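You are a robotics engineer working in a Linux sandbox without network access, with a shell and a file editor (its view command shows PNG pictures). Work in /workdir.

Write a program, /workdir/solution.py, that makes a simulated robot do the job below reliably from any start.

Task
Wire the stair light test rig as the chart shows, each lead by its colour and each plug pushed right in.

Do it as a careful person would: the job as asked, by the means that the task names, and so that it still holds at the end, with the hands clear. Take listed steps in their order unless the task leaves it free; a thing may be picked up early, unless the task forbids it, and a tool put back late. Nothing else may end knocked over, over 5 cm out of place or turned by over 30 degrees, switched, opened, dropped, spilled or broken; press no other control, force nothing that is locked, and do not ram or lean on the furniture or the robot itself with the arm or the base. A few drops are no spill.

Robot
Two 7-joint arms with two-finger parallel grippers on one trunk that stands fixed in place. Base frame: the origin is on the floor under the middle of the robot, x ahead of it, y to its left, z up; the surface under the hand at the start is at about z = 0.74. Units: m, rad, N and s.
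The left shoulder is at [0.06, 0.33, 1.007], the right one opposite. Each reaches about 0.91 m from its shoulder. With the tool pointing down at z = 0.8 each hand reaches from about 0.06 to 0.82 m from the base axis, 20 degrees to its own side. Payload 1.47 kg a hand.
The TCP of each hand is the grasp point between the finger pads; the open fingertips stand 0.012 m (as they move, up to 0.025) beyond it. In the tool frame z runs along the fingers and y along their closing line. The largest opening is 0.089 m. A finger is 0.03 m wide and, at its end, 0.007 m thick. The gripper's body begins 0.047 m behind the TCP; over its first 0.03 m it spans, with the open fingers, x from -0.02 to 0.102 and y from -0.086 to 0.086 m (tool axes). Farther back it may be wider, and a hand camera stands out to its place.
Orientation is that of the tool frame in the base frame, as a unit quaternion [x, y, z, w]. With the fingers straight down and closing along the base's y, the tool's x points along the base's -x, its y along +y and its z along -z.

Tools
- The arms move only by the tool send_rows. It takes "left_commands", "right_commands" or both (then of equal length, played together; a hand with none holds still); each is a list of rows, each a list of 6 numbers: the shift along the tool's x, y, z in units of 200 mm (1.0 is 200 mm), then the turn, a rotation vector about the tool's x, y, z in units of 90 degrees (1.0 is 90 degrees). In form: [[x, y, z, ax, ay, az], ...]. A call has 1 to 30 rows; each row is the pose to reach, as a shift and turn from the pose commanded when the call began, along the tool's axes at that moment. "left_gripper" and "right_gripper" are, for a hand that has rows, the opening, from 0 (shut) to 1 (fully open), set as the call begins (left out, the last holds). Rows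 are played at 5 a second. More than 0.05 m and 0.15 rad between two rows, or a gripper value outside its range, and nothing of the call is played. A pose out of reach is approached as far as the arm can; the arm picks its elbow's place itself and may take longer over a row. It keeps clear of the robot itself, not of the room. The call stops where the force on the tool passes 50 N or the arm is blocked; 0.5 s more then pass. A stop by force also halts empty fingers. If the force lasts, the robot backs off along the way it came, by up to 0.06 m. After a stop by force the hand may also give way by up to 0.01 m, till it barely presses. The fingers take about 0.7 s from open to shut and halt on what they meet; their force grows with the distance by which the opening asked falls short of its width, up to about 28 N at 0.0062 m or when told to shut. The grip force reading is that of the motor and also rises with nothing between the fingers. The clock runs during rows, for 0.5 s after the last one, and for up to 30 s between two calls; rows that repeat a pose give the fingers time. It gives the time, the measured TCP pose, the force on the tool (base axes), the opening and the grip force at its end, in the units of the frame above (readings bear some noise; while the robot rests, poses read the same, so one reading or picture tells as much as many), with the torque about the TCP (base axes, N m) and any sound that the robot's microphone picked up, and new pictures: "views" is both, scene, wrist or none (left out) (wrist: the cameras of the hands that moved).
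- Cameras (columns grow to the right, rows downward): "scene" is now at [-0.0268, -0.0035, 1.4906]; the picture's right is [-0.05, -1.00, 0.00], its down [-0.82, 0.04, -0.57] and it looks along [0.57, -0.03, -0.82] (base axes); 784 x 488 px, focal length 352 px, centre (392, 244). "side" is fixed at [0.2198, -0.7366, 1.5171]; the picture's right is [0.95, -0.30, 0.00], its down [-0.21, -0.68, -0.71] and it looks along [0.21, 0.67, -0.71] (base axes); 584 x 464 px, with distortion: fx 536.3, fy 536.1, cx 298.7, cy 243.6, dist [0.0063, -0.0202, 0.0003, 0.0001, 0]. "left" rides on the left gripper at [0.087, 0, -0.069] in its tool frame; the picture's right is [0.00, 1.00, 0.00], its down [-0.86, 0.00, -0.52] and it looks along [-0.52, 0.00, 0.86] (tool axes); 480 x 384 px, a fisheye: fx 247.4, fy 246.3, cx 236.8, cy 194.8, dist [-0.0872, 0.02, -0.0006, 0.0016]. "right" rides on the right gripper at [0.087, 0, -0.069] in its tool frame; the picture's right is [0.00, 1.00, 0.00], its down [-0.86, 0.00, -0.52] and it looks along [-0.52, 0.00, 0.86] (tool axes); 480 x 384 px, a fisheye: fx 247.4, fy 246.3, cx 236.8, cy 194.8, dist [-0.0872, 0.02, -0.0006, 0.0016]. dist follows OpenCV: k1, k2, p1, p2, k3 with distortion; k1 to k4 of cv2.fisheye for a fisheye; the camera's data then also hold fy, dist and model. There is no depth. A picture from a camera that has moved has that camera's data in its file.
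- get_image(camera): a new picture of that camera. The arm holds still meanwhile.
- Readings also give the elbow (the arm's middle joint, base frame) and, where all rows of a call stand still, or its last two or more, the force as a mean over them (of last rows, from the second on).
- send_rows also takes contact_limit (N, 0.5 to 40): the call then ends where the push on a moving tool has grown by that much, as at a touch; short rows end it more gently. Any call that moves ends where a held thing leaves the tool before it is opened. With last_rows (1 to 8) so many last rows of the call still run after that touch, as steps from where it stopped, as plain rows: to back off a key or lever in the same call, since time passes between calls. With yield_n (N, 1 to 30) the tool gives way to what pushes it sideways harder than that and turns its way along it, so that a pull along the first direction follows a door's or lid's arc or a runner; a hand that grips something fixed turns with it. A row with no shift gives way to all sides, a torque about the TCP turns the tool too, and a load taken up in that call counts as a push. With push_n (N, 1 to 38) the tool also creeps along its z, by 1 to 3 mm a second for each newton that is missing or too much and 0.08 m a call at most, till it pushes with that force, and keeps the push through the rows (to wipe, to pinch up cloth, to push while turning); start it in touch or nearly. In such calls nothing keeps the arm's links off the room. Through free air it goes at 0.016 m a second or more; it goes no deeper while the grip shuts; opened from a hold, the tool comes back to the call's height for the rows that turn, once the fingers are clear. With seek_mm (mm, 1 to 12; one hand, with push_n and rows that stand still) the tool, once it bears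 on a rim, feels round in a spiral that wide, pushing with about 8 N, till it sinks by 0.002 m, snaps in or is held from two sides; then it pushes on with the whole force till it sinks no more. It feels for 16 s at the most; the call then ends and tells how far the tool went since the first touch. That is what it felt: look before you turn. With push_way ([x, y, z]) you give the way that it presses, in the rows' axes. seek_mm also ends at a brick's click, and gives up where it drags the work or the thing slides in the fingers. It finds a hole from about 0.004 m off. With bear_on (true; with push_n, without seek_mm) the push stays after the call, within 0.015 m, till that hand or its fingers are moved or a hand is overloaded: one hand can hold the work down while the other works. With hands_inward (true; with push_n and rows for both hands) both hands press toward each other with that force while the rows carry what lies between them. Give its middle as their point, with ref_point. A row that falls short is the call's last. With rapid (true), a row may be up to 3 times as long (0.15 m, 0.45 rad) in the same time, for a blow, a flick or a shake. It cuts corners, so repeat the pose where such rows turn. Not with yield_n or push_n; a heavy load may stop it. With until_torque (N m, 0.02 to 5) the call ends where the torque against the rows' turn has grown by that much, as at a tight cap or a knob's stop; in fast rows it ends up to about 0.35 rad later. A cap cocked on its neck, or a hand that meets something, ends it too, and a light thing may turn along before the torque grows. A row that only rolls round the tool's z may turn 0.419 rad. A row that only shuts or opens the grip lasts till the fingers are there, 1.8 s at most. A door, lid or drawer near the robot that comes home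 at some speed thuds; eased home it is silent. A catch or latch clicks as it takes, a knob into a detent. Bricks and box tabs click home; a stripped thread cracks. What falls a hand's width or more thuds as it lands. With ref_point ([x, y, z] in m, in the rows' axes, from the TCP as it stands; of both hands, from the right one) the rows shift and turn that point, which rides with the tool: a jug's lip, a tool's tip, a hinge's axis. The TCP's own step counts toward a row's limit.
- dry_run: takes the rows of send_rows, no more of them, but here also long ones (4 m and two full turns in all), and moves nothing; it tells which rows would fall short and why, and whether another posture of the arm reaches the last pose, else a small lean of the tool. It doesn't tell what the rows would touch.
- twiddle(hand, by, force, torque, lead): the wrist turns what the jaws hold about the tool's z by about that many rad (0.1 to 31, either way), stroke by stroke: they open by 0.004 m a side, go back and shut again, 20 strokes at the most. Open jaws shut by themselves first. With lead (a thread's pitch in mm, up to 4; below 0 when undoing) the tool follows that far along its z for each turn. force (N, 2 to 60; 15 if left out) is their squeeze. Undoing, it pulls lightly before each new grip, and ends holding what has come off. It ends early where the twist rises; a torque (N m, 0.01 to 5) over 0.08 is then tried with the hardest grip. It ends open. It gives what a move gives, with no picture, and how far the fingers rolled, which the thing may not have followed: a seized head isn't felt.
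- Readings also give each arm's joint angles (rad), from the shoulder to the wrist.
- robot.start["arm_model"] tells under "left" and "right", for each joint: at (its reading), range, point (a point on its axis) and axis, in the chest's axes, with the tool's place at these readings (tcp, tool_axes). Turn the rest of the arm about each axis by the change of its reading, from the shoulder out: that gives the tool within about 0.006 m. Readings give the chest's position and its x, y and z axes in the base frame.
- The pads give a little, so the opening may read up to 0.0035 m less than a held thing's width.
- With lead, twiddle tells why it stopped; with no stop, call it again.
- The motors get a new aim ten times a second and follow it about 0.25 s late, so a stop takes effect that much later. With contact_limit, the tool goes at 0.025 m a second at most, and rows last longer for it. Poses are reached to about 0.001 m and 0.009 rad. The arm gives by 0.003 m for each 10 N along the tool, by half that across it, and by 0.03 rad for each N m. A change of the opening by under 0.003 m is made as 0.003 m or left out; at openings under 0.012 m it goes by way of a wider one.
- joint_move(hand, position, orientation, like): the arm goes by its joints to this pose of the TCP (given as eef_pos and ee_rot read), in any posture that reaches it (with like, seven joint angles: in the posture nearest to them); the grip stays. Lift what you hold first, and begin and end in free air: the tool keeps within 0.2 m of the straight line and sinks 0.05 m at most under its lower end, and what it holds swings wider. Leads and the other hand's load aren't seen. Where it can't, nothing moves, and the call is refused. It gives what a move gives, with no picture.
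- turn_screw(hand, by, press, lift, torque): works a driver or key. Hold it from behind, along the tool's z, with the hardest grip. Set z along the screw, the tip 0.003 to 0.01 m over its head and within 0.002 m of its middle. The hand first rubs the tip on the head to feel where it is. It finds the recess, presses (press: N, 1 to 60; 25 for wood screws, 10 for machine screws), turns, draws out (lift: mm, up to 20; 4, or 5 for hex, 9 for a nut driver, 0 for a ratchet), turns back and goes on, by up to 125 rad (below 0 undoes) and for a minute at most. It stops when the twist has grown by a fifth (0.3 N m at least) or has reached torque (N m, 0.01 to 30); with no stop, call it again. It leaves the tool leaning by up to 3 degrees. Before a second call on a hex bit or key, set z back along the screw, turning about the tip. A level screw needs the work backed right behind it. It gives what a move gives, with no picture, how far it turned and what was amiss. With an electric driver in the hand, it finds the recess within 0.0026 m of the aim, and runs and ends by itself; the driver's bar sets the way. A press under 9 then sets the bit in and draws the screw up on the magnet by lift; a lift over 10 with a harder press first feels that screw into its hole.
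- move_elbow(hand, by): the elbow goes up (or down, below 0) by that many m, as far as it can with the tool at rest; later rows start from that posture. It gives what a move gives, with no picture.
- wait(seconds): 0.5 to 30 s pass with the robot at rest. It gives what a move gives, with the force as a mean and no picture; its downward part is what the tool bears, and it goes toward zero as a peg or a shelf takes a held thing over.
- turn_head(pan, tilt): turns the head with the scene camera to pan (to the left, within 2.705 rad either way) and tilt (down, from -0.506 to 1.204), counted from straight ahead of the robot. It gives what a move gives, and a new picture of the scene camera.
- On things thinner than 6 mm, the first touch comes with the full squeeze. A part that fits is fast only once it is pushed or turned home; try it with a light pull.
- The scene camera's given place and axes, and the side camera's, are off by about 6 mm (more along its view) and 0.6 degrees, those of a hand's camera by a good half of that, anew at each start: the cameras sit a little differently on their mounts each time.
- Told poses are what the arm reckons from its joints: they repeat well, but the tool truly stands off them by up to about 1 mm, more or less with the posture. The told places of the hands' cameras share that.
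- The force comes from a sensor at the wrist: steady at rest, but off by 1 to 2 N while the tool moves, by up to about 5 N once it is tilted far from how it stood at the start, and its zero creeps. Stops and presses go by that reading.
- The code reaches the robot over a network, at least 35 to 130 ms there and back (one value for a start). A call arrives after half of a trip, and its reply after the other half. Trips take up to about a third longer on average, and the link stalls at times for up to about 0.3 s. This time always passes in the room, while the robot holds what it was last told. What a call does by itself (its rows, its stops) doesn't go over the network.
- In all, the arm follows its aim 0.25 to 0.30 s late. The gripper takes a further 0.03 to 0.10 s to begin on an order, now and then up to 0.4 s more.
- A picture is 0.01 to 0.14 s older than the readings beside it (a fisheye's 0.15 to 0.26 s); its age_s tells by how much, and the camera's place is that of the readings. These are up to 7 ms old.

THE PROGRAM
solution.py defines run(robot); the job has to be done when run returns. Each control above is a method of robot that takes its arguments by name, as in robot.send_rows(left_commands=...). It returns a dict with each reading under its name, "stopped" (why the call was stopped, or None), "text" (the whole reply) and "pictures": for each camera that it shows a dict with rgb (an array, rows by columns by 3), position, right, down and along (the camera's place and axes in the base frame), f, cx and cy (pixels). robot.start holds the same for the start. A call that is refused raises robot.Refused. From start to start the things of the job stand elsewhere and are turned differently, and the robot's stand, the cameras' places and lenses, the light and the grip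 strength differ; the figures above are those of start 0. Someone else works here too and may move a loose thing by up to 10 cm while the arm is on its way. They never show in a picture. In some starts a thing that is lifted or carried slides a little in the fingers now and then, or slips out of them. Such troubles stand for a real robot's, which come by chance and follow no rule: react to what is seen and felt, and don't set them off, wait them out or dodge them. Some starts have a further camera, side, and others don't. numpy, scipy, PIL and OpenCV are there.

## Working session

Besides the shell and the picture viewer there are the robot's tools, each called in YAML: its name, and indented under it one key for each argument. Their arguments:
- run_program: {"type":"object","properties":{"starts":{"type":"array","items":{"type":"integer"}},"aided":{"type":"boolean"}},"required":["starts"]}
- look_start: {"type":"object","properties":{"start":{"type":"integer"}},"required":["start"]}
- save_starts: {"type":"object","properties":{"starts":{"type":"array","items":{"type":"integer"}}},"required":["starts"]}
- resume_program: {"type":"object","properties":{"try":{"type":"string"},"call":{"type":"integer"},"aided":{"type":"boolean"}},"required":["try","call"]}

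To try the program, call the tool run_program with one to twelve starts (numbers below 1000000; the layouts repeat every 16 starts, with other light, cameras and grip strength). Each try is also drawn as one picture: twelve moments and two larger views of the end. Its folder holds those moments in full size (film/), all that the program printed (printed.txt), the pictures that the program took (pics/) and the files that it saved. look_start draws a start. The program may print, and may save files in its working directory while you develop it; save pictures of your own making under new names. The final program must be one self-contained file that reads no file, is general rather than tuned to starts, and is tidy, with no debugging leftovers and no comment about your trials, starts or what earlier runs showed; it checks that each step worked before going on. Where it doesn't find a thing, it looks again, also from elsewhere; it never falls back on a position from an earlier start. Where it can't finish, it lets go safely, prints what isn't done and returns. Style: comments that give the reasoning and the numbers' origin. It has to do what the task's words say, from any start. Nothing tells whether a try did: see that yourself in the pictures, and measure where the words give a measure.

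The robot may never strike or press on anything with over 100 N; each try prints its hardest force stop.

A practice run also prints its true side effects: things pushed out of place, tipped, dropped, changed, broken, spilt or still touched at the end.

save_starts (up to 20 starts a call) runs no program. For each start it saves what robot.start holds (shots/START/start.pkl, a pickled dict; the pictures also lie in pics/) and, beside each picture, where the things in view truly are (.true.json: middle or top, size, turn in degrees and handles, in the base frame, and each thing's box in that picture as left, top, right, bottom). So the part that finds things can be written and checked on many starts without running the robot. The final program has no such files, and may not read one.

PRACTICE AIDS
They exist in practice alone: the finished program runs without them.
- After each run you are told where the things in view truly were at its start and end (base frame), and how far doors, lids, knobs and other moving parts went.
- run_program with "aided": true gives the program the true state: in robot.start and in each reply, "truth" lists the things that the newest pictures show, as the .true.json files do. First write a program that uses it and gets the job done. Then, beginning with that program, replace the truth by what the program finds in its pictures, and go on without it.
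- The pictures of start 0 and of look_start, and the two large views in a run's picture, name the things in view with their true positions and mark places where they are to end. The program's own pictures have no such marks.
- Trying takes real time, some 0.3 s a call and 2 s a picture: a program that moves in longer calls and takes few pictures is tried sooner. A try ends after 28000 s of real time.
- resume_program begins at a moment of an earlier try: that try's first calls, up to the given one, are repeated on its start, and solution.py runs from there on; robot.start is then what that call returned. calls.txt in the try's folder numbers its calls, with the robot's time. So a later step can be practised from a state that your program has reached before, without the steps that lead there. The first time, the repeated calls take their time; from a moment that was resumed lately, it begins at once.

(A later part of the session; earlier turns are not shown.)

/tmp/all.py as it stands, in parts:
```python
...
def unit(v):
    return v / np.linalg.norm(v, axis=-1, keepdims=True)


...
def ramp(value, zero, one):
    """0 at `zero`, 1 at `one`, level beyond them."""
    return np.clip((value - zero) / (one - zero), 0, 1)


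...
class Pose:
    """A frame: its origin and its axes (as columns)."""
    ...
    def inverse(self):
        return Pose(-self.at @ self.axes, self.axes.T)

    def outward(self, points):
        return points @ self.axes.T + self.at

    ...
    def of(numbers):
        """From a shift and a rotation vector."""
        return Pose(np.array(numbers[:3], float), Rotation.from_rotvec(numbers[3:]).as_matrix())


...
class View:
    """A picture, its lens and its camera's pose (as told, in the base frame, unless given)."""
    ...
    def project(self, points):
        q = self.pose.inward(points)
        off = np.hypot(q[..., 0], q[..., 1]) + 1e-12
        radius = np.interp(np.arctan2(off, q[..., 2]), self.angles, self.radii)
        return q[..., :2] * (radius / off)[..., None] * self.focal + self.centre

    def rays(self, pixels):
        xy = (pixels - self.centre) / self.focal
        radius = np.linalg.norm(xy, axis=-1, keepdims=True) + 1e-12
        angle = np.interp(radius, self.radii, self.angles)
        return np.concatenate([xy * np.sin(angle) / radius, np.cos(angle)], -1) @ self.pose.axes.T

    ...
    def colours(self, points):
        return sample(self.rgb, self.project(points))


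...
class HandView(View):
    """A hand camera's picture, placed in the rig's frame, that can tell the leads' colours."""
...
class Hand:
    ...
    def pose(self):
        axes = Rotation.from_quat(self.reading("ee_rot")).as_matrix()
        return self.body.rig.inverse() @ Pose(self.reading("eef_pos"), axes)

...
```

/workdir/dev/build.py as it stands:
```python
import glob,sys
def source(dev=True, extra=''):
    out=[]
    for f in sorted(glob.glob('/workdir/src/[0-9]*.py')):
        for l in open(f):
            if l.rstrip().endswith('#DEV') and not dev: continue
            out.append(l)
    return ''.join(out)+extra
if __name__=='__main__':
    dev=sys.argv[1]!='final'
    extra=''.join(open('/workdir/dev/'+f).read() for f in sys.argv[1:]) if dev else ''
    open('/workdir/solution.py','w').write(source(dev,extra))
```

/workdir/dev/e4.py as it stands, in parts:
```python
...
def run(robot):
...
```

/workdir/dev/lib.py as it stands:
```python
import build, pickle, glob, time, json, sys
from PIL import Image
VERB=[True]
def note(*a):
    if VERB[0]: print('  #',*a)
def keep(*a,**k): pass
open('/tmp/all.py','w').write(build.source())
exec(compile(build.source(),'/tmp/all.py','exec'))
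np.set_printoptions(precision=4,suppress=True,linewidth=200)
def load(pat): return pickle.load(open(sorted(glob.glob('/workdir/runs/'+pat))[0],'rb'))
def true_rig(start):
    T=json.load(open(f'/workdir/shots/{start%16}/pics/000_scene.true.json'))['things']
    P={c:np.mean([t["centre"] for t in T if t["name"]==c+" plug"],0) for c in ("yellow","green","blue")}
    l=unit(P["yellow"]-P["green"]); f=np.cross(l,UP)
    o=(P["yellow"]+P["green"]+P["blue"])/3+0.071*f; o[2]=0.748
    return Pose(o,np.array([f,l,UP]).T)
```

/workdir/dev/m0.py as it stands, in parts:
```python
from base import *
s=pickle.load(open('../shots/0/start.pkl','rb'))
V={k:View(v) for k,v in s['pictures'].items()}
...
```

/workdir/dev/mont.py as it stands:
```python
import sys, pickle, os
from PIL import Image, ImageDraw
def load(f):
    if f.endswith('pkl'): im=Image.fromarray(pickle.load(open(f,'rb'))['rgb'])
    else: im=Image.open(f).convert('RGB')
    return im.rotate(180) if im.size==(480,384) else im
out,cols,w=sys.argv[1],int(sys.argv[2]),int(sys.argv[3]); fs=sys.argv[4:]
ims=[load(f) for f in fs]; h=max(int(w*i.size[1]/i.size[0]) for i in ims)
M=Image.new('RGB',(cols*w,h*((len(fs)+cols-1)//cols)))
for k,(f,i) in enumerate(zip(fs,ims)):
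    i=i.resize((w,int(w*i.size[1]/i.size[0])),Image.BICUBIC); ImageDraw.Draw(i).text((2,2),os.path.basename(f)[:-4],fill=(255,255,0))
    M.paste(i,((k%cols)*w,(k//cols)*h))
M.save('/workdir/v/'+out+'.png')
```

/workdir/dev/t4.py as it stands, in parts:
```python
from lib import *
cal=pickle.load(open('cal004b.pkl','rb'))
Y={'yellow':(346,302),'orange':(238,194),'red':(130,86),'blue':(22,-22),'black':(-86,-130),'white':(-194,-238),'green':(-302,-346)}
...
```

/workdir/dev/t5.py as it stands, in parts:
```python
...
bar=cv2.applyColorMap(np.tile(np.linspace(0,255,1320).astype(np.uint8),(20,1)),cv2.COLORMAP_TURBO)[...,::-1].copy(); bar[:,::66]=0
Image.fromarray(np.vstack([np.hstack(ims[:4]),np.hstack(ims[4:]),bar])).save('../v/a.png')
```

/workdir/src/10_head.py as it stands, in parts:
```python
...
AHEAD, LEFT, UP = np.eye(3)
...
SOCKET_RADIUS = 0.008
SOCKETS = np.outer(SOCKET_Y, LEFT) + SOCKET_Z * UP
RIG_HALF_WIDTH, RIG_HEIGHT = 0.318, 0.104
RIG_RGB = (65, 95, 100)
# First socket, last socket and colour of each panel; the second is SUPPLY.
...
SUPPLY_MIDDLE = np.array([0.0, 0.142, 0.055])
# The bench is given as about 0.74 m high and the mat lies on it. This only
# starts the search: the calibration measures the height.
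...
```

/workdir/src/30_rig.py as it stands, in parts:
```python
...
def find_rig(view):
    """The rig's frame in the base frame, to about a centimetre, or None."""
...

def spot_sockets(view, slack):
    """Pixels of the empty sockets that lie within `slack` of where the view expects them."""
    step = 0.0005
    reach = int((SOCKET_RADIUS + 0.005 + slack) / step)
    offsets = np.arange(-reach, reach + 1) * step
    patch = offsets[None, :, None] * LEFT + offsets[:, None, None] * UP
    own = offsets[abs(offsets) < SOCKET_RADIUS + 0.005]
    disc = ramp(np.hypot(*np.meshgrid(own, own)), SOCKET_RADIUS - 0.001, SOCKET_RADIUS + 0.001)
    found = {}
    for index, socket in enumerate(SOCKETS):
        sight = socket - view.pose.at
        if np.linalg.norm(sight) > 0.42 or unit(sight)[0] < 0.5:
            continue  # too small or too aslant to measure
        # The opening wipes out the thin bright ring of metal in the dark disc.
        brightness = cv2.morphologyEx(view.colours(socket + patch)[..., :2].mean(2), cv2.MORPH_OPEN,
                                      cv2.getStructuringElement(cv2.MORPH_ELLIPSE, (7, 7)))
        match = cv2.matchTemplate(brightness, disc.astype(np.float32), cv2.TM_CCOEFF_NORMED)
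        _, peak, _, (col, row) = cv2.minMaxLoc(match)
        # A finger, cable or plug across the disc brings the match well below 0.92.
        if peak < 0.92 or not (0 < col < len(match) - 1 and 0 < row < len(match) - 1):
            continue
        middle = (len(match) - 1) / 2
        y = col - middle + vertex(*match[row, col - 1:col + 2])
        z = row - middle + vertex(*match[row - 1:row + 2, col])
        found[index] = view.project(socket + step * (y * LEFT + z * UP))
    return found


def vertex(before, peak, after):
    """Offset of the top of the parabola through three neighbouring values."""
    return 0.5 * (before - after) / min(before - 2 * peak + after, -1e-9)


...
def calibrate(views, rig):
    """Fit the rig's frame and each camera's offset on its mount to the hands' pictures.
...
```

```bash
cd /workdir/runs && cat > ../dev/ins.py <<'E'
import sys,re
for d in sys.argv[2:]:
    print(d); on=False; k=0
    for l in open(d+'/log.txt'):
        if '=====' in l:
            k+=1
            if k>int(sys.argv[1]): break
            print('\n',l.strip()[11:],end=': ')
        if '# front' in l: on=True; continue
        if '# in ' in l or 'TROUBLE' in l: on=False; print(re.sub(r'array|\s','',l)[:70],end='')
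        if on and 'at=' in l:
            at=re.search(r'at=\[([^\]]*)',l).group(1).split(); F=re.search(r'F=\[([^\]]*)',l).group(1).split(', ')
            ex=re.sub(r'.* q=\[[^]]*\]','',l); ex=re.sub(r"\w+ joints allow[^]]*\]|\{.*\}",'',ex).strip(' |\n')
            print(f'{at[0]}/{F[0]}',ex[:150],end=' ')
    print()
E
python3 ../dev/ins.py 9 005_start0 005_start13; python3 ../dev/ins.py 3 005_start8;  python3 ../dev/ins.py 14 005_start11
```

```text
005_start0

  0 red 130 160: -30.8/-10.0  -27.3/-10.8 heard: snap #in[([-11.8,160.2,42.4]),([-70.9,84.3,8.4])]
  1 black -130 -160: -19.2/-3.8 stopped in row 3 (right hand): it sank and bears again, or is held from two sides; the commanded pose is now the measured one  | the right tool went s #in[]
  2 blue 22 124: -30.7/-7.2  -29./-12.0  -25.1/-11.3 heard: snap #in[([-10.8,124.2,42.4]),([-70.,-26.7,8.4])]
  3 blue -22 -124: -20./-0.3 stopped in row 3 (right hand): it sank and bears again, or is held from two sides; the commanded pose is now the measured one  | the right tool went s #in[([-10.8,124.2,42.4]),([-10.1,-123.8,42.4])]
  4 white -238 18: -31./-7.8  -27.8/-9.8  -25.7/-14.3 heard: snap #in[([-71.2,-185.7,8.4]),([-10.,18.2,42.4])]
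  5 orange 238 -54: -19.3/-8.1 the right tool went since the first touch: [0.0005, -0.001, 0.0055] #in[]
  6 orange 194 -254: -28.7/-4.7  -26.8/-9.6  -22.4/-8.0 heard: snap #in[]
  7 white -194 218: -5.8/0.1 right hand out of reach, approached as far as the arm can: row 3 (row 3: joint 1 at its end (1 is at the shoulder); short by 0.0 m and 0.0 rad) #in[([9.3,215.2,45.4]),([12.2,173.2,42.4])]
  8 yellow 302 254: -27.2/-1.0  -23.1/-0.5  -18.8/-1.2  -15.2/-0.8  -10.9/-0.7  -7.4/-1.2  -3.4/-1.1  1.2/-0.9  4.5/-1.0  9.4/-1.2  12.6/-1.1  #in[([-68.5,355.3,8.4]),([29.3,252.1,43.4])]
005_start13

  0 red 130 160: -31.9/-12.4  -29.1/-15.2  -26.2/-18.2 heard: snap #in[([-11.1,160.7,42.2]),([-71.4,83.9,8.2])]
  1 black -130 -160: -25.1/-0.8 stopped in row 3 (right hand): it sank and bears again, or is held from two sides; the commanded pose is now the measured one  | the right tool went s #in[]
  2 blue 22 124: -30.8/-10.8  -28.1/-12.3  -25.6/-16.2 heard: snap #in[([-11.3,124.7,42.2]),([-70.8,-27.1,8.2])]
  3 blue -22 -124: -24.5/-0.6 stopped in row 3 (left hand): it sank and bears again, or is held from two sides; the commanded pose is now the measured one  | the left tool went sin #in[([-10.3,124.7,42.2]),([-15.1,-123.3,43.2])]
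  4 white -238 18: -31.1/-9.3  -30.1/-14.3  -29.1/-21.1  -24.5/-19.9 heard: snap #in[([-87.3,-186.,8.2]),([-10.6,18.7,42.2])]
  5 orange 238 -54: -20.4/-1.3 stopped in row 3 (left hand): it sank and bears again, or is held from two sides; the commanded pose is now the measured one  | the left tool went sin #in[]
  6 orange 194 -254: -39.5/-19.7  -36.6/-19.8  -31.6/-17.6  -29./-18.3  -24.5/-17.7  -21.5/-18.4  -17./-16.5  -12.4/-16.3  -8.7/-15.8  -4.7/-16.2  -0.7/-16.3  #in[]
  7 white -194 218: #TROUBLEthelefthandwasstopped:stoppedinrow20(lefthand):theforceontheto
  8 yellow 302 254: -27.4/0.0 stops so far: 1, the hardest at 54 N -22.5/0.2 stops so far: 1, the hardest at 54 N -19.4/0.1 stops so far: 1, the hardest at 54 N -14.7/0.2 stops so far: 1, the hardest at 54 N -11.2/-0.1 stops so far: 1, the hardest at 54 N -6.6/-0.2 stops so far: 1, the hardest at 54 N -3.2/-0.5 stops so far: 1, the hardest at 54 N 0.6/-2.0 stops so far: 1, the hardest at 54 N 4.3/-1.3 stopped in row 3 (left hand): the held thing left the tool; the commanded pose is now the measured one  | stops so far: 1, the hardest at 54 N | stopp #TROUBLEthelefthandwasstopped:stoppedinrow3(lefthand):theheldthingleft
005_start8

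  0 red 86 160: -29.7/-9.5  -26.3/-10.7 heard: snap #in[([-62.9,133.6,8.]),([-11.3,161.2,42.])]
  1 red 130 290: 2.6/2.1 stopped in row 3 (left hand): it sank and bears again, or is held from two sides; the commanded pose is now the measured one  | the left tool went sin #in[([13.1,293.5,42.]),([5.7,164.4,42.])]
  2 black -86 -160: -38.3/-24.1  -34.7/-24.6  -28.5/-21.0  -25.4/-22.9  -22.1/-23.9  -16.2/-22.9  -9./-16.4  -2.4/-11.7  2.3/-7.0  6.7/-9.0  12.6/-6.6  #in[]
005_start11

  0 red 86 160: -30.4/-7.3  -27.5/-9.6  -24.9/-14.2 heard: snap #in[([-63.8,132.9,9.3]),([-11.9,159.1,43.3])]
  1 red 130 290: #TROUBLEthelefthandwasstopped:stoppedinrow1(lefthand):theforceonthetoo
  2 black -86 -160: -31.6/-12.4 stops so far: 1, the hardest at 64 N -27.9/-12.5 heard: snap | stops so far: 1, the hardest at 64 N #in[]
  3 black -130 -290: -40.4/-6.1 the right tool went since the first touch: [0.0049, 0.0053, 0.0003] | stops so far: 1, the hardest at 64 N #in[]
  4 blue 22 124: -29.1/-5.7 stops so far: 1, the hardest at 64 N -27.5/-12.0 stops so far: 1, the hardest at 64 N -22.9/-12.7 heard: snap | stops so far: 1, the hardest at 64 N #in[([-11.8,123.1,43.3]),([-70.2,-28.1,9.3])]
  5 blue -22 -124: -18.6/-1.4 stopped in row 3 (right hand): it sank and bears again, or is held from two sides; the commanded pose is now the measured one  | the right tool went s #in[([-11.8,123.1,43.3]),([-9.9,-124.9,43.3])]
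  6 orange 238 -54: -29./-4.1 stops so far: 1, the hardest at 64 N -27.2/-10.7 stops so far: 1, the hardest at 64 N -23.8/-11.3 stops so far: 1, the hardest at 64 N -21.9/-17.8 heard: snap | stops so far: 1, the hardest at 64 N #in[]
  7 orange 194 -254: -56.7/0.3 left hand out of reach, approached as far as the arm can: row 1, 2, 3 (row 1: joint 1 at its end (1 is at the shoulder); short by 0.0 m and 0.0 rad) | #in[]
  8 white -238 18: -28.1/-1.0 stops so far: 2, the hardest at 64 N -24.2/-2.5 stops so far: 2, the hardest at 64 N -23.5/-12.1 stops so far: 2, the hardest at 64 N -23./-23.2 stops so far: 2, the hardest at 64 N -22.7/-31.5 stops so far: 2, the hardest at 64 N #in[([-69.6,-197.1,9.3]),([-68.4,-238.1,9.3])]
  9 white -194 218: -10.6/4.1 stopped in row 3 (left hand): it sank and bears again, or is held from two sides; the commanded pose is now the measured one  | the left tool went sin #in[([-4.1,218.2,43.3]),([-106.,-97.2,11.3])]
  10 yellow 346 254: -28.7/-4.1 stops so far: 2, the hardest at 64 N -24.7/-4.2 stops so far: 2, the hardest at 64 N -22./-7.6 stops so far: 2, the hardest at 64 N -18.9/-11.6 stops so far: 2, the hardest at 64 N -16.3/-13.6 heard: snap | stops so far: 2, the hardest at 64 N #in[([-4.3,254.2,43.3]),([-61.5,301.9,9.3])]
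  11 yellow 302 54: -20.1/-0.2 stopped in row 3 (left hand): it sank and bears again, or is held from two sides; the commanded pose is now the measured one  | the left tool went sin #in[([-4.3,254.2,43.3]),([-6.5,54.1,43.3])]
  12 green -346 -218: -30.4/-9.2 stops so far: 2, the hardest at 64 N -28.9/-15.9 stops so far: 2, the hardest at 64 N -25./-15.9 heard: snap | stops so far: 2, the hardest at 64 N #in[([-64.2,-303.1,9.3]),([-10.5,-217.9,43.3])]
  13 green -302 -18: -20.1/-2.4 stopped in row 3 (right hand): it sank and bears again, or is held from two sides; the commanded pose is now the measured one right hand out of reach, #in[([-11.3,-16.9,44.3]),([-10.5,-216.9,43.3])]
```

View /workdir/runs/005_start8/film.png

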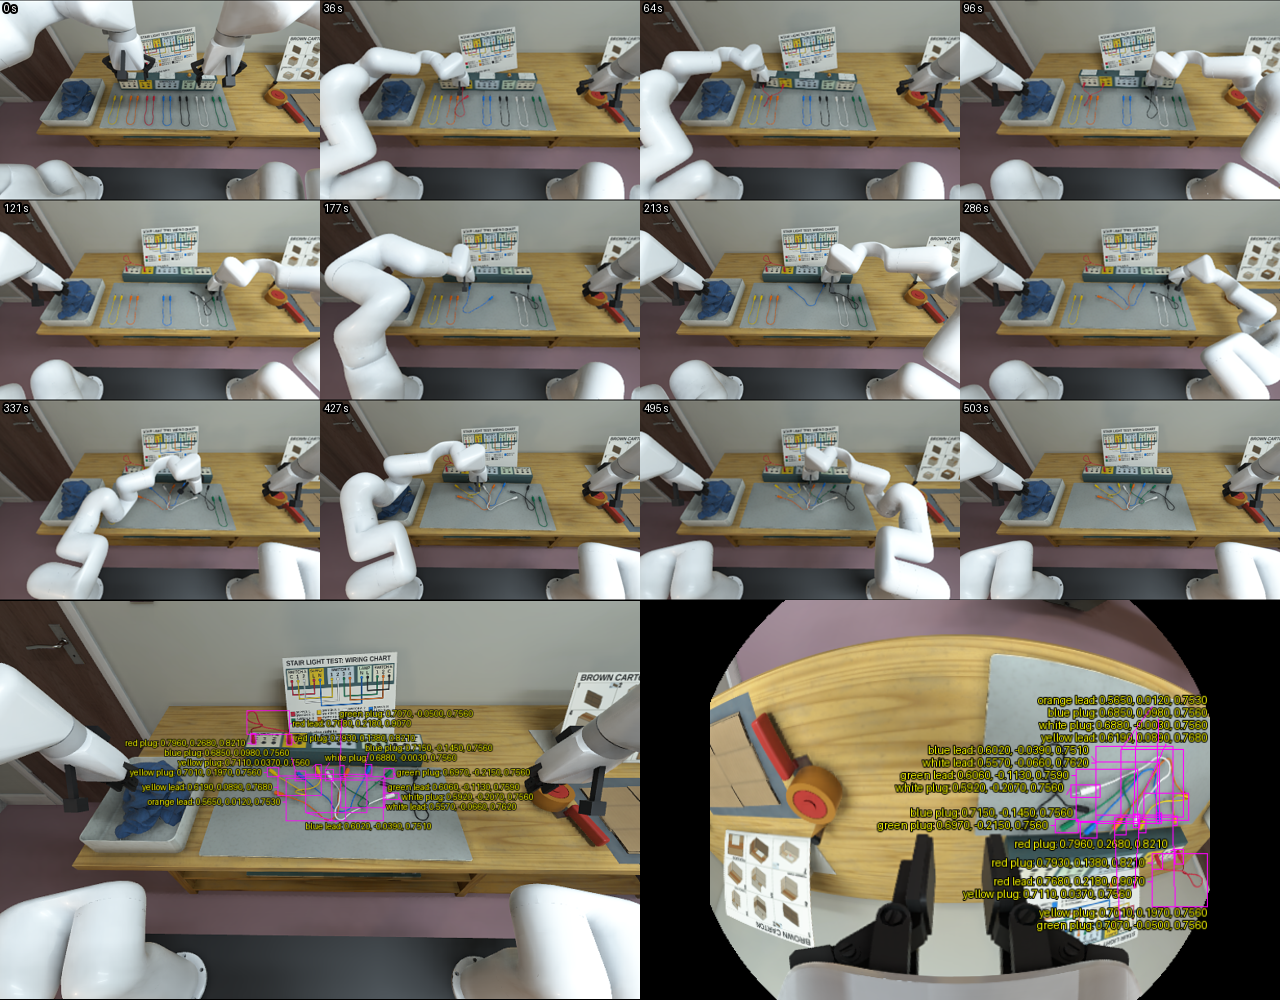

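```bash
cd /workdir/runs && for d in 005_start0 005_start13 005_start11; do echo $d; grep -E "=====|# found" $d/log.txt | sed -E 's/np.float64|array|  # |=========//g; s/ +/ /g; s/\] \[.*//; s/, 7\. ,/,/g; s/, -?0\. ?\]/]/g' | tr -d '()' | awk '/found/{printf " %s",$0;next}{printf "\n%s",$0}' | head -$([ $d = 005_start11 ] && echo 15 || echo 9) | cut -c1-170; done; ls 005_start11/k*pkl | wc -l; python3 - <<'E'
import re,subprocess,glob
L=open('/workdir/runs/005_start11/log.txt').read().split('\n'); fs=[]
for i,l in enumerate(L):
    if '# found' in l: fs+=glob.glob('/workdir/runs/005_start11/k%03d*'%int(re.match(r'c(\d+)',L[i-1]).group(1)))
subprocess.run(['python3','/workdir/dev/mont.py','a','4','400']+[fs[1],fs[3]]+fs[5:14]+[sorted(glob.glob('/workdir/runs/004_start11/s014*'))[0]])
E
```

```text
005_start0

 0 red 130 160 found [0.82, [-75.5, 131.2, -1.1], 0.81, [-75.9, 87.5, -10.5]
 1 black -130 -160 found [0.84, [ -76.4, -129.9, 8.7], 0.82, [-76.4, -86.1, -8.3]
 2 blue 22 124 found [0.85, [-74.7, 21.7, 1.6], 0.84, [-75.4, -22.3, -4.3]
 3 blue -22 -124 found [0.84, [ -73.8, -25.1, -448.2]
 4 white -238 18 found [0.85, [ -74.9, -238.3, -3.9], 0.85, [ -74.8, -193. , 7.7]
 5 orange 238 -54 found [0.85, [-72.8, 238.3, -0.5], 0.85, [-73.2, 193.7, -11.8]
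 6 orange 194 -254 found [0.85, [-73.3, 193.8, -6.6], 0.84, [-73.2, 238.1, -5.4]
 7 white -194 218 found [0.47, [ -73.9, -184.9, -400.3]
005_start13

 0 red 130 160 found [0.84, [-75.7, 86.8, -13.5], 0.83, [-75.5, 130.9, -2.1]
 1 black -130 -160 found [0.86, [-77.2, -87. , 5.5], 0.76, [ -77.5, -130.4, -9.8]
 2 blue 22 124 found [0.85, [-75.1, -21.2, -9.9], 0.85, [-75. , 22.6, -7.6]
 3 blue -22 -124 found [0.83, [ -73.5, -24.8, -507.3]
 4 white -238 18 found [0.84, [ -75.4, -193.4, 6.4], 0.72, [ -75.2, -238. , -17.6]
 5 orange 238 -54 found [0.84, [-73. , 238.6, -4.4], 0.83, [-73.9, 194.7, -11.6]
 6 orange 194 -254 found [0.82, [-86. , 179.5, 699. ] found [0.78, [-86.1, 181.1, 726.9]
 7 white -194 218 found [0.63, [ -89.2, -185.2, -615.7] found [0.35, [ -88.6, -203.6, 816.6] found [0.64, [ -90.6, -185.7, -635.1]
005_start11

 0 red 86 160 found [0.87, [-74.3, 85. , 4. ], 0.84, [-74.5, 129.4, -1. ]
 1 red 130 290 found [0.8, [ -65. , 135.3, -792.2]
 2 black -86 -160 found [0.77, [-75.5, -86.5, 6.1], 0.66, [ -76.6, -130.3, -28.9]
 3 black -130 -290 found [0.67, [ -69.2, -133.1, 731.2]
 4 blue 22 124 found [0.86, [-72.9, 21.3, -5.3], 0.85, [-72.6, -23.2, -2.8]
 5 blue -22 -124 found [0.84, [ -72.6, -25.7, -460.8]
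 6 orange 238 -54 found [0.85, [-73.4, 238.3, 1.1], 0.83, [-73.2, 193.6, 0. ]
 7 orange 194 -254 found [0.79, [-72. , 181.5, 866.1]
 8 white -238 18 found [0.55, [ -71.2, -192. , 37.5], 0.49, [ -82.2, -235.7, 16.8]
 9 white -194 218 found [0.72, [ -71.8, -198.2, 33.9], 0.6, [ -70.9, -240.3, 58.4]
 10 yellow 346 254 found [0.84, [-74.3, 345.4, 1. ], 0.8, [-74.5, 300.7, 2.6]
 11 yellow 302 54 found [0.82, [ -61.6, 298.8, 1070.1]
 12 green -346 -218 found [0.79, [ -73.2, -346.1, 13.2], 0.77, [ -73.5, -301.5, 7.2]
 13 green -302 -18 found [0.76, [ -65.1, -299.2, -941.7]
79
```

View /workdir/v/a.png

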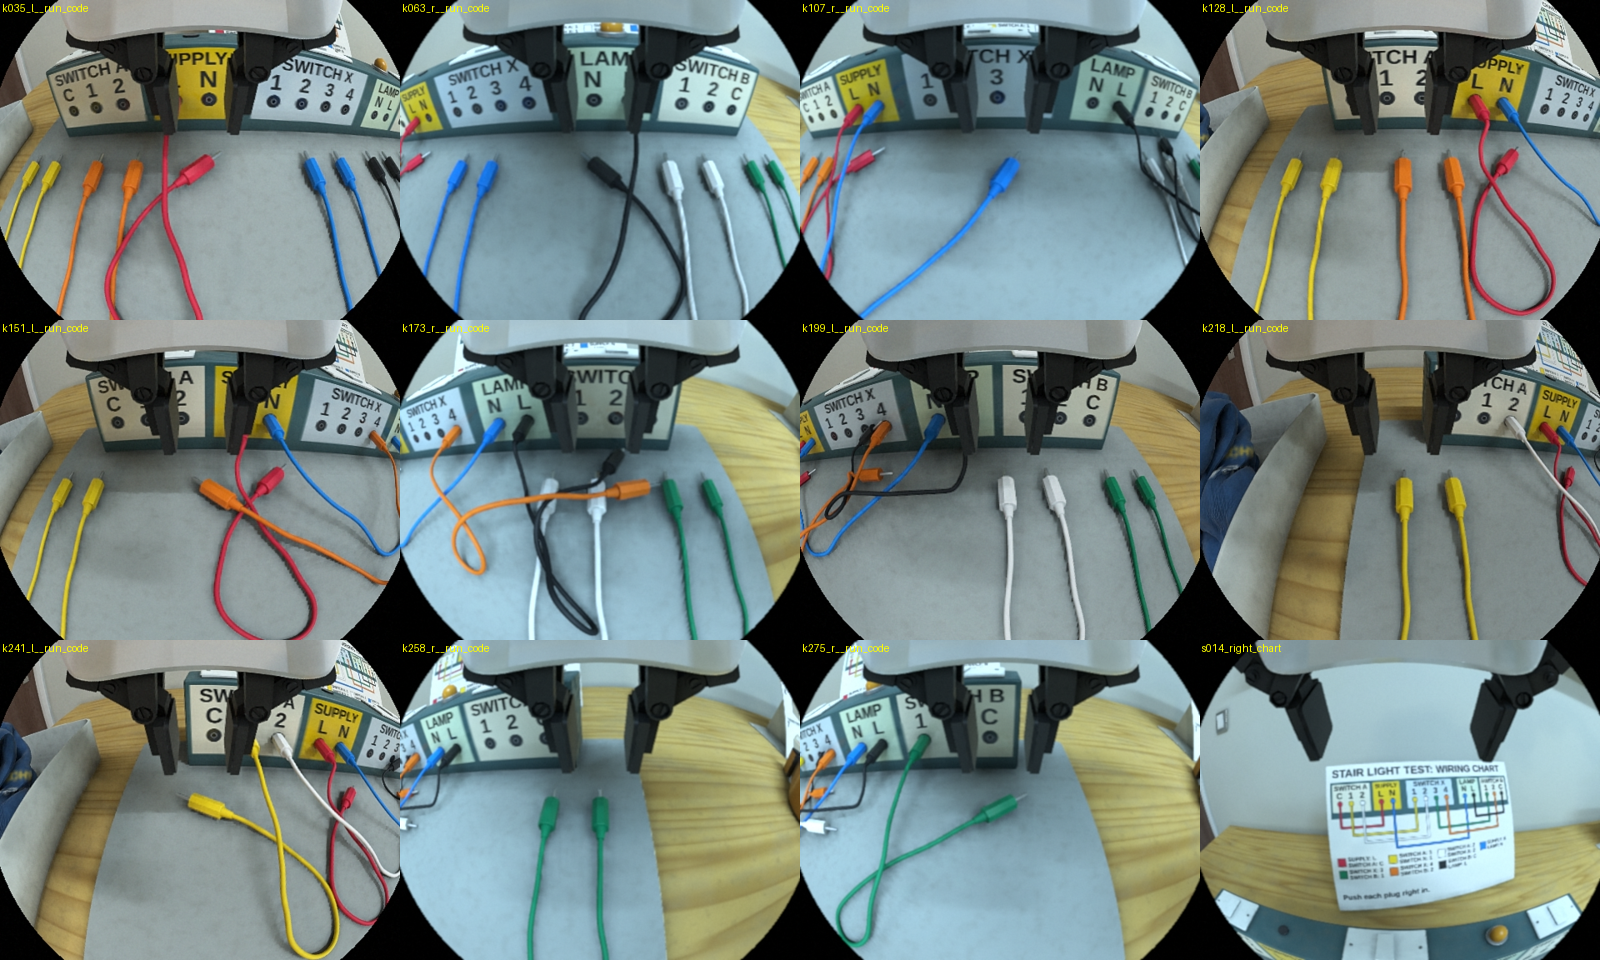

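```bash
cd /workdir/dev && python3 - <<'E'
from lib import *
import re
s=pickle.load(open('../shots/0/start.pkl','rb'))
for h in ('left','right'):
    m=s['arm_model'][h]; print(h,{k:v for k,v in m.items() if k!='joints'})
    for j in m['joints']: print('  ',j)
for d in ('005_start11','005_start0'):
    L=open(f'../runs/{d}/log.txt').read().split('\n'); print(d); n=0
    for i,l in enumerate(L):
        if '# front' in l:
            p=[x for x in L[i-3:i] if 'at=' in x][-1]; n+=1
            print(re.search(r' [LR] ',p).group(0),re.search(r'at=.*?\] r=.*?\]',p).group(0),re.search(r'q=.*?\]',p).group(0))
            if d=='005_start0' and n>7: break
cal=pickle.load(open('cal004b.pkl','rb')); ims=[]
for st,n in ((11,'s014'),(13,'s014'),(13,'s002'),(13,'s003'),(7,'s014')):
    f=glob.glob(f'../runs/004_start{st}/{n}*')[0]; p=pickle.load(open(f,'rb')); v=View(p); v.pose=Pose.of(cal[st][0]).inverse()@v.told@Pose.of(cal[st][1]['right' in f])
    y,x=np.meshgrid(np.arange(.34,-.34,-.0005),np.arange(.08,-.02,-.0005)); im=v.colours(np.stack([x,y,0*x+.104],-1)).astype(np.uint8).copy()
    for yy in range(-300,301,50): cv2.putText(im,str(yy),((340-yy)*2,195),0,.35,(255,0,255)); im[150:180,(340-yy)*2]=(255,0,255)
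    im[[40,160],::8]=(255,0,255); ims.append(im)
Image.fromarray(np.vstack(ims)).save('../v/a.png')
E
```

```text
left {'at': [0.39444, -0.0014, 0.06754, 1.79717, 0.00052, 1.34565, -2.67664], 'range': [[-3.05433, 3.05433], [-2.02458, 2.05949], [-3.05433, 3.05433], [-0.05236, 3.15905], [-3.05433, 3.05433], [-1.65806, 3.10669], [-3.05433, 3.05433]], 'point': [[0.06, 0.33, 0.0], [0.06, 0.33, 0.0], [0.0596, 0.3302, 0.293], [0.1066, 0.3067, 0.2931], [0.4209, 0.1502, 0.2922], [0.4209, 0.1502, 0.2922], [0.489, 0.1163, 0.1952]], 'axis': [[0.0, 0.0, -1.0], [0.3843, 0.9232, 0.0], [0.0013, -0.0005, -1.0], [0.4458, 0.8951, 0.0001], [-0.8725, 0.4346, 0.2232], [0.4457, 0.8952, -0.0005], [0.0001, 0.0005, 1.0]], 'slides': [False, False, False, False, False, False, False], 'tcp': [0.489, 0.1162, 0.0454], 'tool_axes': [[-1.0, -0.0029, 0.0001], [-0.0029, 1.0, -0.0005], [-0.0001, -0.0005, -1.0]]}Traceback (most recent call last):
  File "<stdin>", line 6, in <module>
KeyError: 'joints'
```

View /workdir/v/a.png

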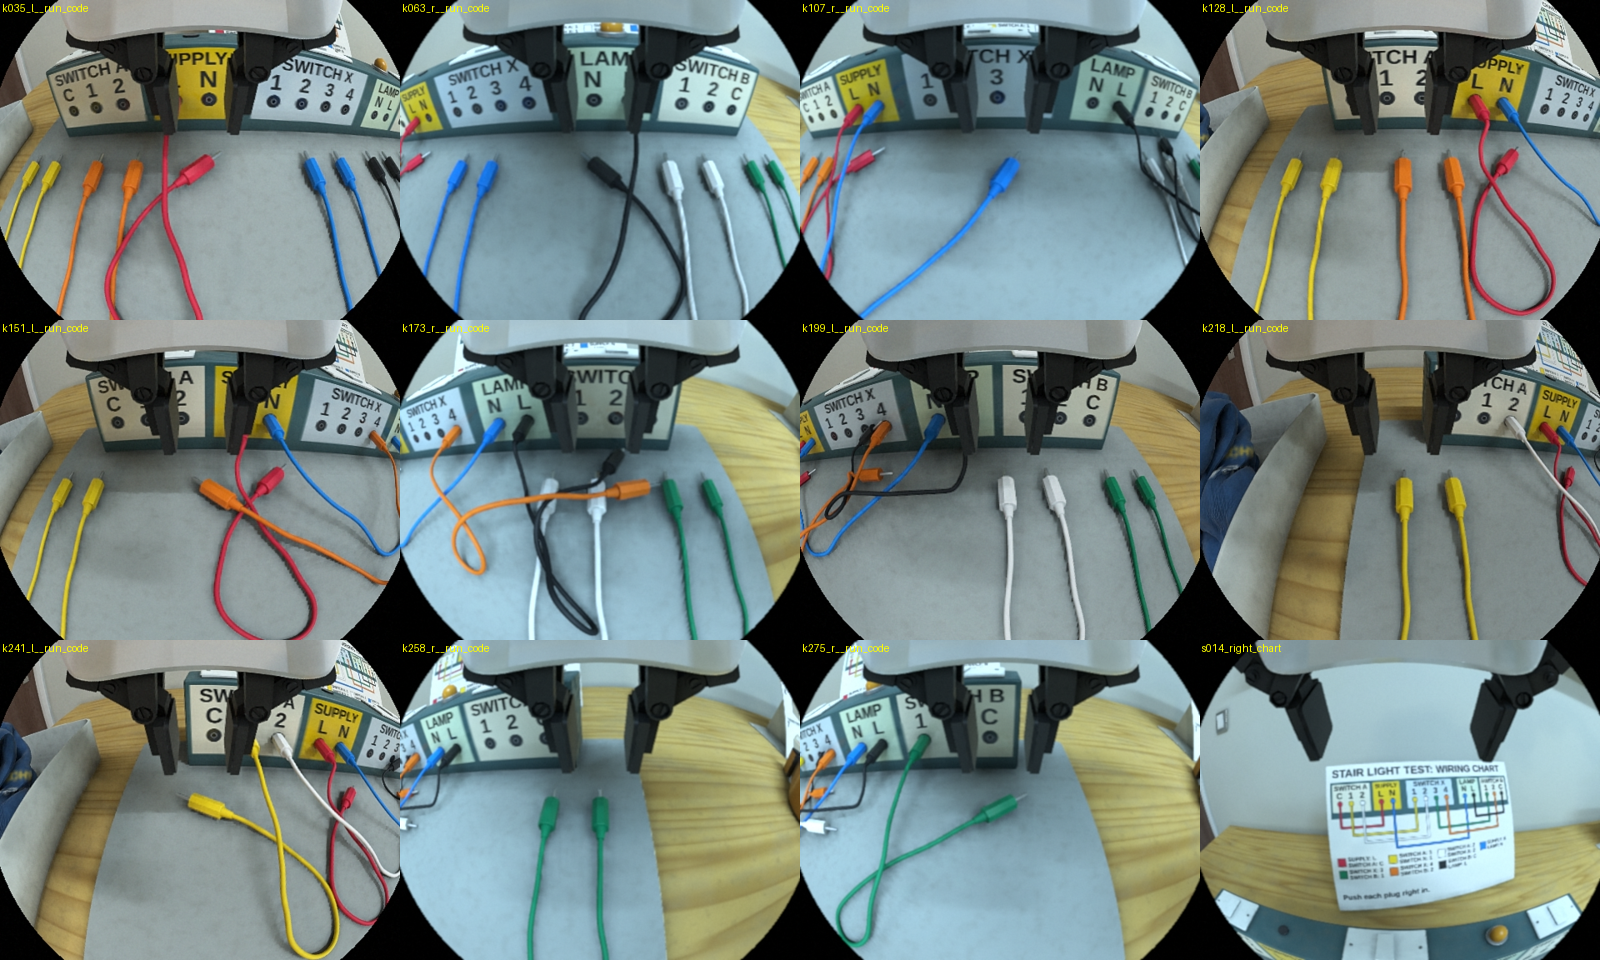

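```bash
cd /workdir/dev && python3 - <<'E'
from lib import *
import re
s=pickle.load(open('../shots/0/start.pkl','rb'))
m=s['arm_model']['right']; print(m['axis'][:2],m['range'][1])
for d in ('005_start11','005_start0'):
    L=open(f'../runs/{d}/log.txt').read().split('\n'); print(d); n=0
    for i,l in enumerate(L):
        if '# front' in l:
            p=[x for x in L[i-3:i] if 'at=' in x][-1]; n+=1
            print(re.search(r' [LR] ',p).group(0),re.search(r'at=.*?\] r=.*? ',p).group(0),re.search(r'q=.*?\]',p).group(0))
            if d=='005_start0' and n>7: break
cal=pickle.load(open('cal004b.pkl','rb')); ims=[]
for st,n in ((11,'s014'),(13,'s002'),(13,'s003')):
    f=glob.glob(f'../runs/004_start{st}/{n}*')[0]; p=pickle.load(open(f,'rb')); v=View(p); v.pose=Pose.of(cal[st][0]).inverse()@v.told@Pose.of(cal[st][1]['right' in f])
    y,x=np.meshgrid(np.arange(.34,-.34,-.0005),np.arange(.08,-.02,-.0005)); im=v.colours(np.stack([x,y,0*x+.104],-1)).astype(np.uint8).copy()
    for yy in range(-300,301,50): cv2.putText(im,str(yy),((340-yy)*2,195),0,.35,(255,0,255)); im[150:180,(340-yy)*2]=(255,0,255)
    im[[40,160],::8]=(255,0,255); ims.append(im)
Image.fromarray(np.vstack(ims)).save('../v/b.png')
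E
```

```text
[[0.0, 0.0, 1.0], [-0.8926, 0.4509, 0.0]] [-2.02458, 2.05949]
005_start11
 L  at=[-48.2 159.9 64.1] r=[0.005  q=[2.4 -1. -2. 1.8 -1.2 0.9 -2.3]
 R  at=[-49. -159.8 64.4] r=[-0.005  q=[0.7 0.7 -0.4 1.7 0.2 0.6 -2.9]
 R  at=[-48.7 -290.2 64.4] r=[-0.002  q=[-0.4 0.6 0.6 1.8 -0.7 0.6 -2.5]
 L  at=[-49.3 124.3 64.5] r=[-0.003  q=[2.4 -1.3 -1.7 1.7 -1.5 1.2 -2.2]
 R  at=[-49.4 -123.9 64.1] r=[-0.008  q=[-0.3 1.1 1.1 1.5 -1.3 1.1 -2. ]
 L  at=[-48.7 -53.9 64.9] r=[0.  q=[2.9 -1.3 -1.7 1.4 -1.6 1.3 -2. ]
 L  at=[-57.9 -235.6 66.8] r=[-0.595  q=[3.1 -1.7 -1.6 1.2 -1.6 0.9 -1.9]
 R  at=[-49. 17.5 64.4] r=[0.008  q=[0.2 1.2 1.1 1. -1.3 1.2 -2. ]
 L  at=[-49.4 218. 63.9] r=[0.002  q=[-0.1 0.5 0.2 1.9 -0.2 0.5 -2.9]
 L  at=[-48.6 254.4 64.5] r=[0.001  q=[-0.6 0.6 0.6 1.9 -0.7 0.6 -2.7]
 L  at=[-49.3 53.7 64.7] r=[-0.002  q=[-0.2 0.7 0.6 1.7 -0.7 0.7 -2.3]
 R  at=[-49.3 -218.1 64.6] r=[0.006  q=[-0.6 1.2 1.3 1.7 -1.4 1.1 -2.1]
 R  at=[-48.7 -18.3 65.4] r=[0.001  q=[-0. 1.3 1.2 1.2 -1.4 1.3 -2. ]
005_start0
 L  at=[-49.2 159.6 65. ] r=[0.002  q=[1.1 0.3 -0.6 2.3 0.1 0.4 -2.6]
 R  at=[-48.1 -159.8 65. ] r=[0.003  q=[2.2 -0.3 -2.1 2.4 -0.8 0.4 -2.3]
 R  at=[-49.2 123.4 64.7] r=[-0.  q=[3. -0.8 -2.1 1.8 -1.2 1. -1.7]
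 R  at=[-49.1 -124.1 64.8] r=[-0.002  q=[2.1 -0.7 -1.8 2.3 -1.2 0.7 -2. ]
 R  at=[-48.9 17.2 64.6] r=[0.006  q=[2.6 -0.7 -2. 2.1 -1.2 0.8 -1.8]
 R  at=[-49.4 -66.7 60.4] r=[0.598  q=[1.8 -1.7 -1.7 2.4 -1.7 0.9 -2. ]
 R  at=[-48.1 -253.8 64.9] r=[0.001  q=[1.7 -1.4 -1.5 2.4 -1.6 1.3 -2.2]
 R  at=[-48.9 214.7 63. ] r=[0.148  q=[3. -1.4 -1.7 1.6 -1.6 1.3 -1.6]
```

View /workdir/v/b.png

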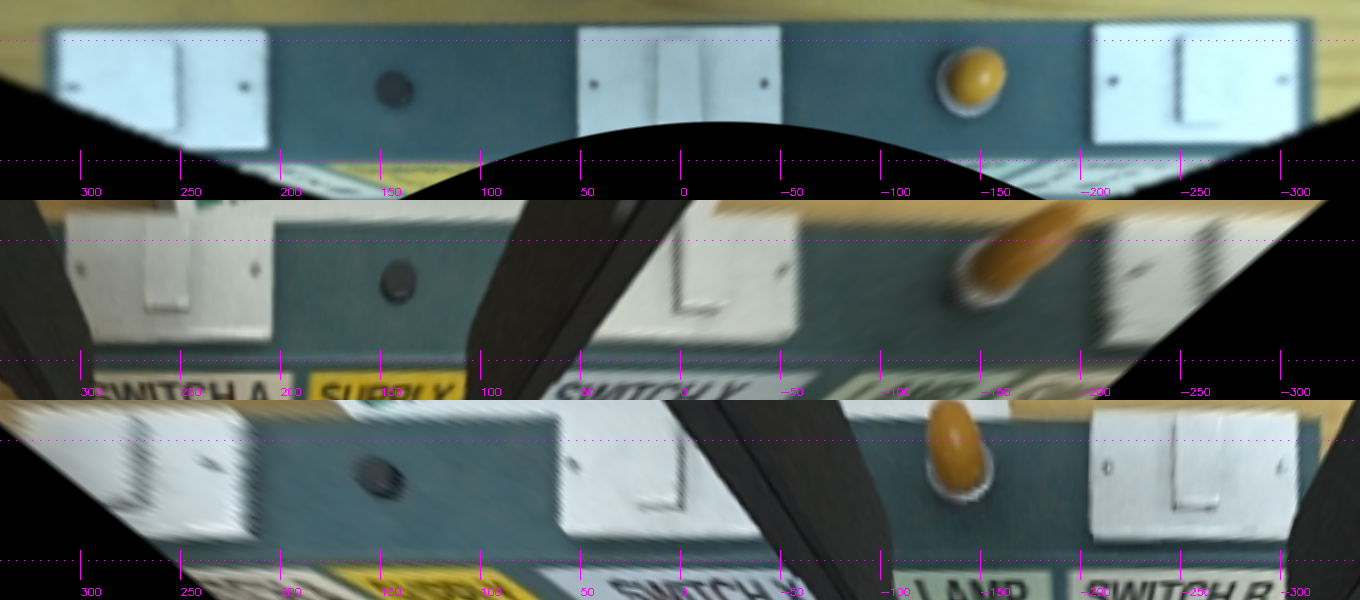

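```bash
cd /workdir && python3 - <<'E'
s=open('src/30_rig.py').read()
a=s.index("def spot_sockets"); b=s.index("def vertex")
s=s[:a]+'''def face_patch(view, middle, half):
    """Brightness of a square of the rig's face as seen from straight ahead."""
    count = round(half / PATCH_STEP)
    offsets = np.arange(-count, count + 1) * PATCH_STEP
    points = middle + offsets[None, :, None] * LEFT + offsets[:, None, None] * UP
    return view.colours(points)[..., :2].mean(2)  # without blue, in which the yellow panel is dark


def spot(view, point, template, slack, least, opening=1):
    """The pixel at which a mark on the face shows, within `slack` of `point`, or None."""
    sight = point - view.pose.at
    if np.linalg.norm(sight) > 0.42 or unit(sight)[0] < 0.45:
        return None  # too small or too aslant to measure
    patch = face_patch(view, point, len(template) // 2 * PATCH_STEP + slack)
    patch = cv2.morphologyEx(patch, cv2.MORPH_OPEN, cv2.getStructuringElement(cv2.MORPH_ELLIPSE, (opening, opening)))
    match = cv2.matchTemplate(patch, template, cv2.TM_CCOEFF_NORMED)
    _, peak, _, (col, row) = cv2.minMaxLoc(match)
    if peak < least or not (0 < col < len(match) - 1 and 0 < row < len(match) - 1):
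        return None
    y = col - len(match) // 2 + vertex(*match[row, col - 1:col + 2])
    z = row - len(match) // 2 + vertex(*match[row - 1:row + 2, col])
    return view.project(point + PATCH_STEP * (y * LEFT + z * UP))


def spot_sockets(view, slack):
    """Pixels of the empty sockets that lie within `slack` of where the view expects them."""
    offsets = np.arange(-25, 26) * PATCH_STEP
    disc = ramp(np.hypot(*np.meshgrid(offsets, offsets)), SOCKET_RADIUS - 0.001, SOCKET_RADIUS + 0.001)
    # The opening wipes out the thin ring of bright metal in the dark disc. A finger,
    # cable or plug across the disc brings the match well below 0.92.
    pixels = [spot(view, socket, disc.astype(np.float32), slack, 0.92, opening=7) for socket in SOCKETS]
    return {index: pixel for index, pixel in enumerate(pixels) if pixel is not None}


def learn_labels(views):
    """A picture of the letter over each socket: these stay in view when the sockets fill up."""
    best = {}
    for view in views:
        for index, pixel in spot_sockets(view, 0.004).items():
            ray = view.rays(pixel)
            distance = -view.pose.at[0] / ray[0]
            label = face_patch(view, view.pose.at + ray * distance + LABEL_RISE * UP, 0.011)
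            margins = label[:, [0, -1]]
            # Bare panel shows on both sides unless a finger is in the way.
            if margins.min() > 0.7 * margins.max() and distance < best.get(index, (1,))[0]:
                best[index] = distance, label
    return {index: label for index, (distance, label) in best.items()}


def rig_shift(view, labels, slack=0.012):
    """Where the view shows the rig, in the frame that it was thought to have, or None."""
    marks = [(SOCKETS[index], pixel) for index, pixel in spot_sockets(view, slack).items()]
    for index, label in labels.items():
        point = SOCKETS[index] + LABEL_RISE * UP
        marks.append((point, spot(view, point, label, slack, 0.8)))
    marks = [mark for mark in marks if mark[1] is not None]
    if len(marks) < 3:
        return None
    points, pixels = (np.array(column) for column in zip(*marks))

    def misses(x):
        return view.project(Pose.of([*x[:3], 0, 0, x[3]]).outward(points)) - pixels

    # The rig may slide and turn; its height seems to change only by the arm's error.
    x = least_squares(lambda x: np.r_[misses(x).ravel() / 0.3, x / (0.005, 0.003, 0.001, 0.02)],
                      np.zeros(4), x_scale=1e-3, loss="soft_l1").x
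    agreeing = np.linalg.norm(misses(x), axis=1) < 1.2
    note("rig_shift", len(marks), agreeing.sum(), (x * 1000).round(1), abs(misses(x)).mean().round(2))  #DEV
    return Pose.of([*x[:3], 0, 0, x[3]]) if agreeing.sum() >= max(3, 0.6 * len(marks)) else None


'''+s[b:]
open('src/30_rig.py','w').write(s)
s=open('src/10_head.py').read()
s=s.replace("RIG_HALF_WIDTH, RIG_HEIGHT = 0.318, 0.104\n","LABEL_RISE = 0.023  # from a socket up to the middle of its letter\nRIG_HALF_WIDTH, RIG_HEIGHT, RIG_DEPTH = 0.318, 0.104, 0.070\n")
s=s.replace("# The bench is given","PATCH_STEP = 0.0005  # the face is resampled a little finer than a hand's camera sees it\n# The bench is given")
open('src/10_head.py','w').write(s)
E
cat >> dev/lib.py <<'E'
def kview(f):
    p=pickle.load(open(f,'rb')); v=HandView(p,Pose.of(p['pose']),Pose.of(p['tool'])); v.rig=Pose.of(p['rig']); return v
def mm(v): return (np.asarray(v)*1000).round(1)
E
cd dev && cat > t6.py <<'E'
from lib import *
d='../runs/005_start11'
def pic(f):
    p=json.load(open(f[:-3]+'json')); p['rgb']=np.array(Image.open(f).convert('RGB')); return p
fs=sorted(glob.glob(d+'/pics/*.png')); print([f.split('/')[-1] for f in fs[:9]])
fs=[f for f in fs if not f.split('/')[-1].startswith('000')]
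rig=find_rig(View(pic(fs[0]))); views=[[View(pic(f)) for f in fs[1:3]],[View(pic(f)) for f in fs[3:5]]]
fr,ms=calibrate(views,rig)
labels=learn_labels([View(v.picture,fr.inverse()@v.told@m) for own,m in zip(views,ms) for v in own]); print(sorted(labels))
Image.fromarray(cv2.resize(np.hstack([labels[i][::-1,::-1] for i in sorted(labels)]),None,fx=2,fy=2).astype(np.uint8)).save('../v/b.png')
for f in sorted(glob.glob(d+'/k*.pkl'))[:20]+sorted(glob.glob(d+'/k*.pkl'))[-12:]:
    v=kview(f); t=time.process_time(); print(f.split('/')[-1][:6],mm(v.tool.at).round(),end=''); r=rig_shift(v,labels)
    if r is None: print(' None')
E
python3 t6.py
```

```text
['000_left.png', '000_right.png', '000_scene.png', '000_side.png', '003_scene.png', '005_left.png', '007_left.png', '010_right.png', '012_right.png']
  # find_rig [0.28, 0.82]
  # calibrated [9, 7, 9, 7] 14 [ -6.9 -10.3  -1.3  -3.   -1.1   0.5  -3.8   1.8   6.5   3.9  -1.4  -0.4   0.3  -1.6   3.2  -6. ] 0.28
[0, 1, 2, 3, 4, 5, 6, 7, 8, 9, 10, 11, 12, 13]
k015_l [-85.  87.  93.]  # rig_shift 18 18 [ 0.3 -0.8  1.   5.9] 0.08
k017_l [-85.  85.  29.]  # rig_shift 8 8 [-0.1 -0.8  0.3  2.9] 0.06
k019_l [-85.  86.  30.]  # rig_shift 9 9 [ 0.1 -0.8  0.6  4.3] 0.06
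k024_l [-48. 160.  64.]  # rig_shift 13 13 [ 0.2 -0.8  0.3  5.4] 0.09
k028_l [-25. 159.  65.]  # rig_shift 13 13 [-0.2 -0.7  0.6  4. ] 0.1
k032_l [-47. 160. 124.]  # rig_shift 16 16 [ 0.2 -1.2  0.3  3.6] 0.1
k035_l [-85. 129.  95.]  # rig_shift 20 20 [ 0.  -1.4  0.8  4. ] 0.08
k043_r [-85. -87.  95.]  # rig_shift 16 16 [-0.8 -0.2  0.5  2.7] 0.31
k048_r [-87. -87.  30.]  # rig_shift 8 8 [-0.8 -1.  -0.7  4.9] 0.25
k050_r [-87. -88.  30.]  # rig_shift 9 9 [-0.9 -0.5 -0.4  3.8] 0.32
k053_r [ -49. -160.   64.]  # rig_shift 13 13 [-0.8 -0.5 -0.1  3. ] 0.25
k056_r [ -28. -161.   64.]  # rig_shift 13 13 [-0.3 -0.6 -0.3  2.2] 0.26
k060_r [ -46. -161.  126.]  # rig_shift 16 16 [-3.2 -1.1 -2.1 14.6] 0.16
k063_r [ -85. -131.   95.]  # rig_shift 19 19 [-2.4  2.  -0.4  6.3] 0.3
k068_r [ -76. -140.   32.]  # rig_shift 3 3 [ 0.3  0.5  0.1 -3.2] 0.12
k070_r [ -73. -145.   32.] None
k074_r [ -49. -290.   64.]  # rig_shift 6 6 [-1.5 -0.6  1.4  1.3] 0.19
k076_r [ -41. -285.   65.]  # rig_shift 6 6 [-1.9 -0.8  1.3  3.7] 0.17
k080_r [ -46. -292.  127.]  # rig_shift 10 10 [-1.3 -0.1  1.   5.7] 0.16
k084_l [-85.  22.  95.]  # rig_shift 21 21 [ 0.9 -0.4  1.   7.4] 0.06
k258_r [ -85. -347.   94.]  # rig_shift 7 7 [  1.8   0.1   2.5 -11.6] 0.09
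k260_r [ -84. -347.   30.] None
k262_r [ -84. -347.   30.] None
k264_r [ -50. -219.   65.]  # rig_shift 7 6 [  4.5   1.    1.1 -18.8] 0.37
k268_r [ -25. -217.   65.]  # rig_shift 5 5 [  4.9   2.    1.1 -17.4] 0.35
k272_r [ -47. -219.  124.]  # rig_shift 11 11 [  3.3   1.9   1.5 -12.3] 0.3
k275_r [ -85. -302.   95.]  # rig_shift 8 8 [  4.   -0.4   1.6 -15. ] 0.22
k280_r [ -73. -292.   30.] None
k282_r [ -73. -291.   30.] None
k287_r [-49. -19.  66.]  # rig_shift 8 6 [  4.    1.6   0.7 -14.2] 0.67
k289_r [-20. -17.  65.]  # rig_shift 5 5 [  4.2   1.5  -0.  -16.7] 0.49
k293_r [-47. -20. 124.]  # rig_shift 11 11 [  4.6   0.8  -0.3 -14.3] 0.47
```

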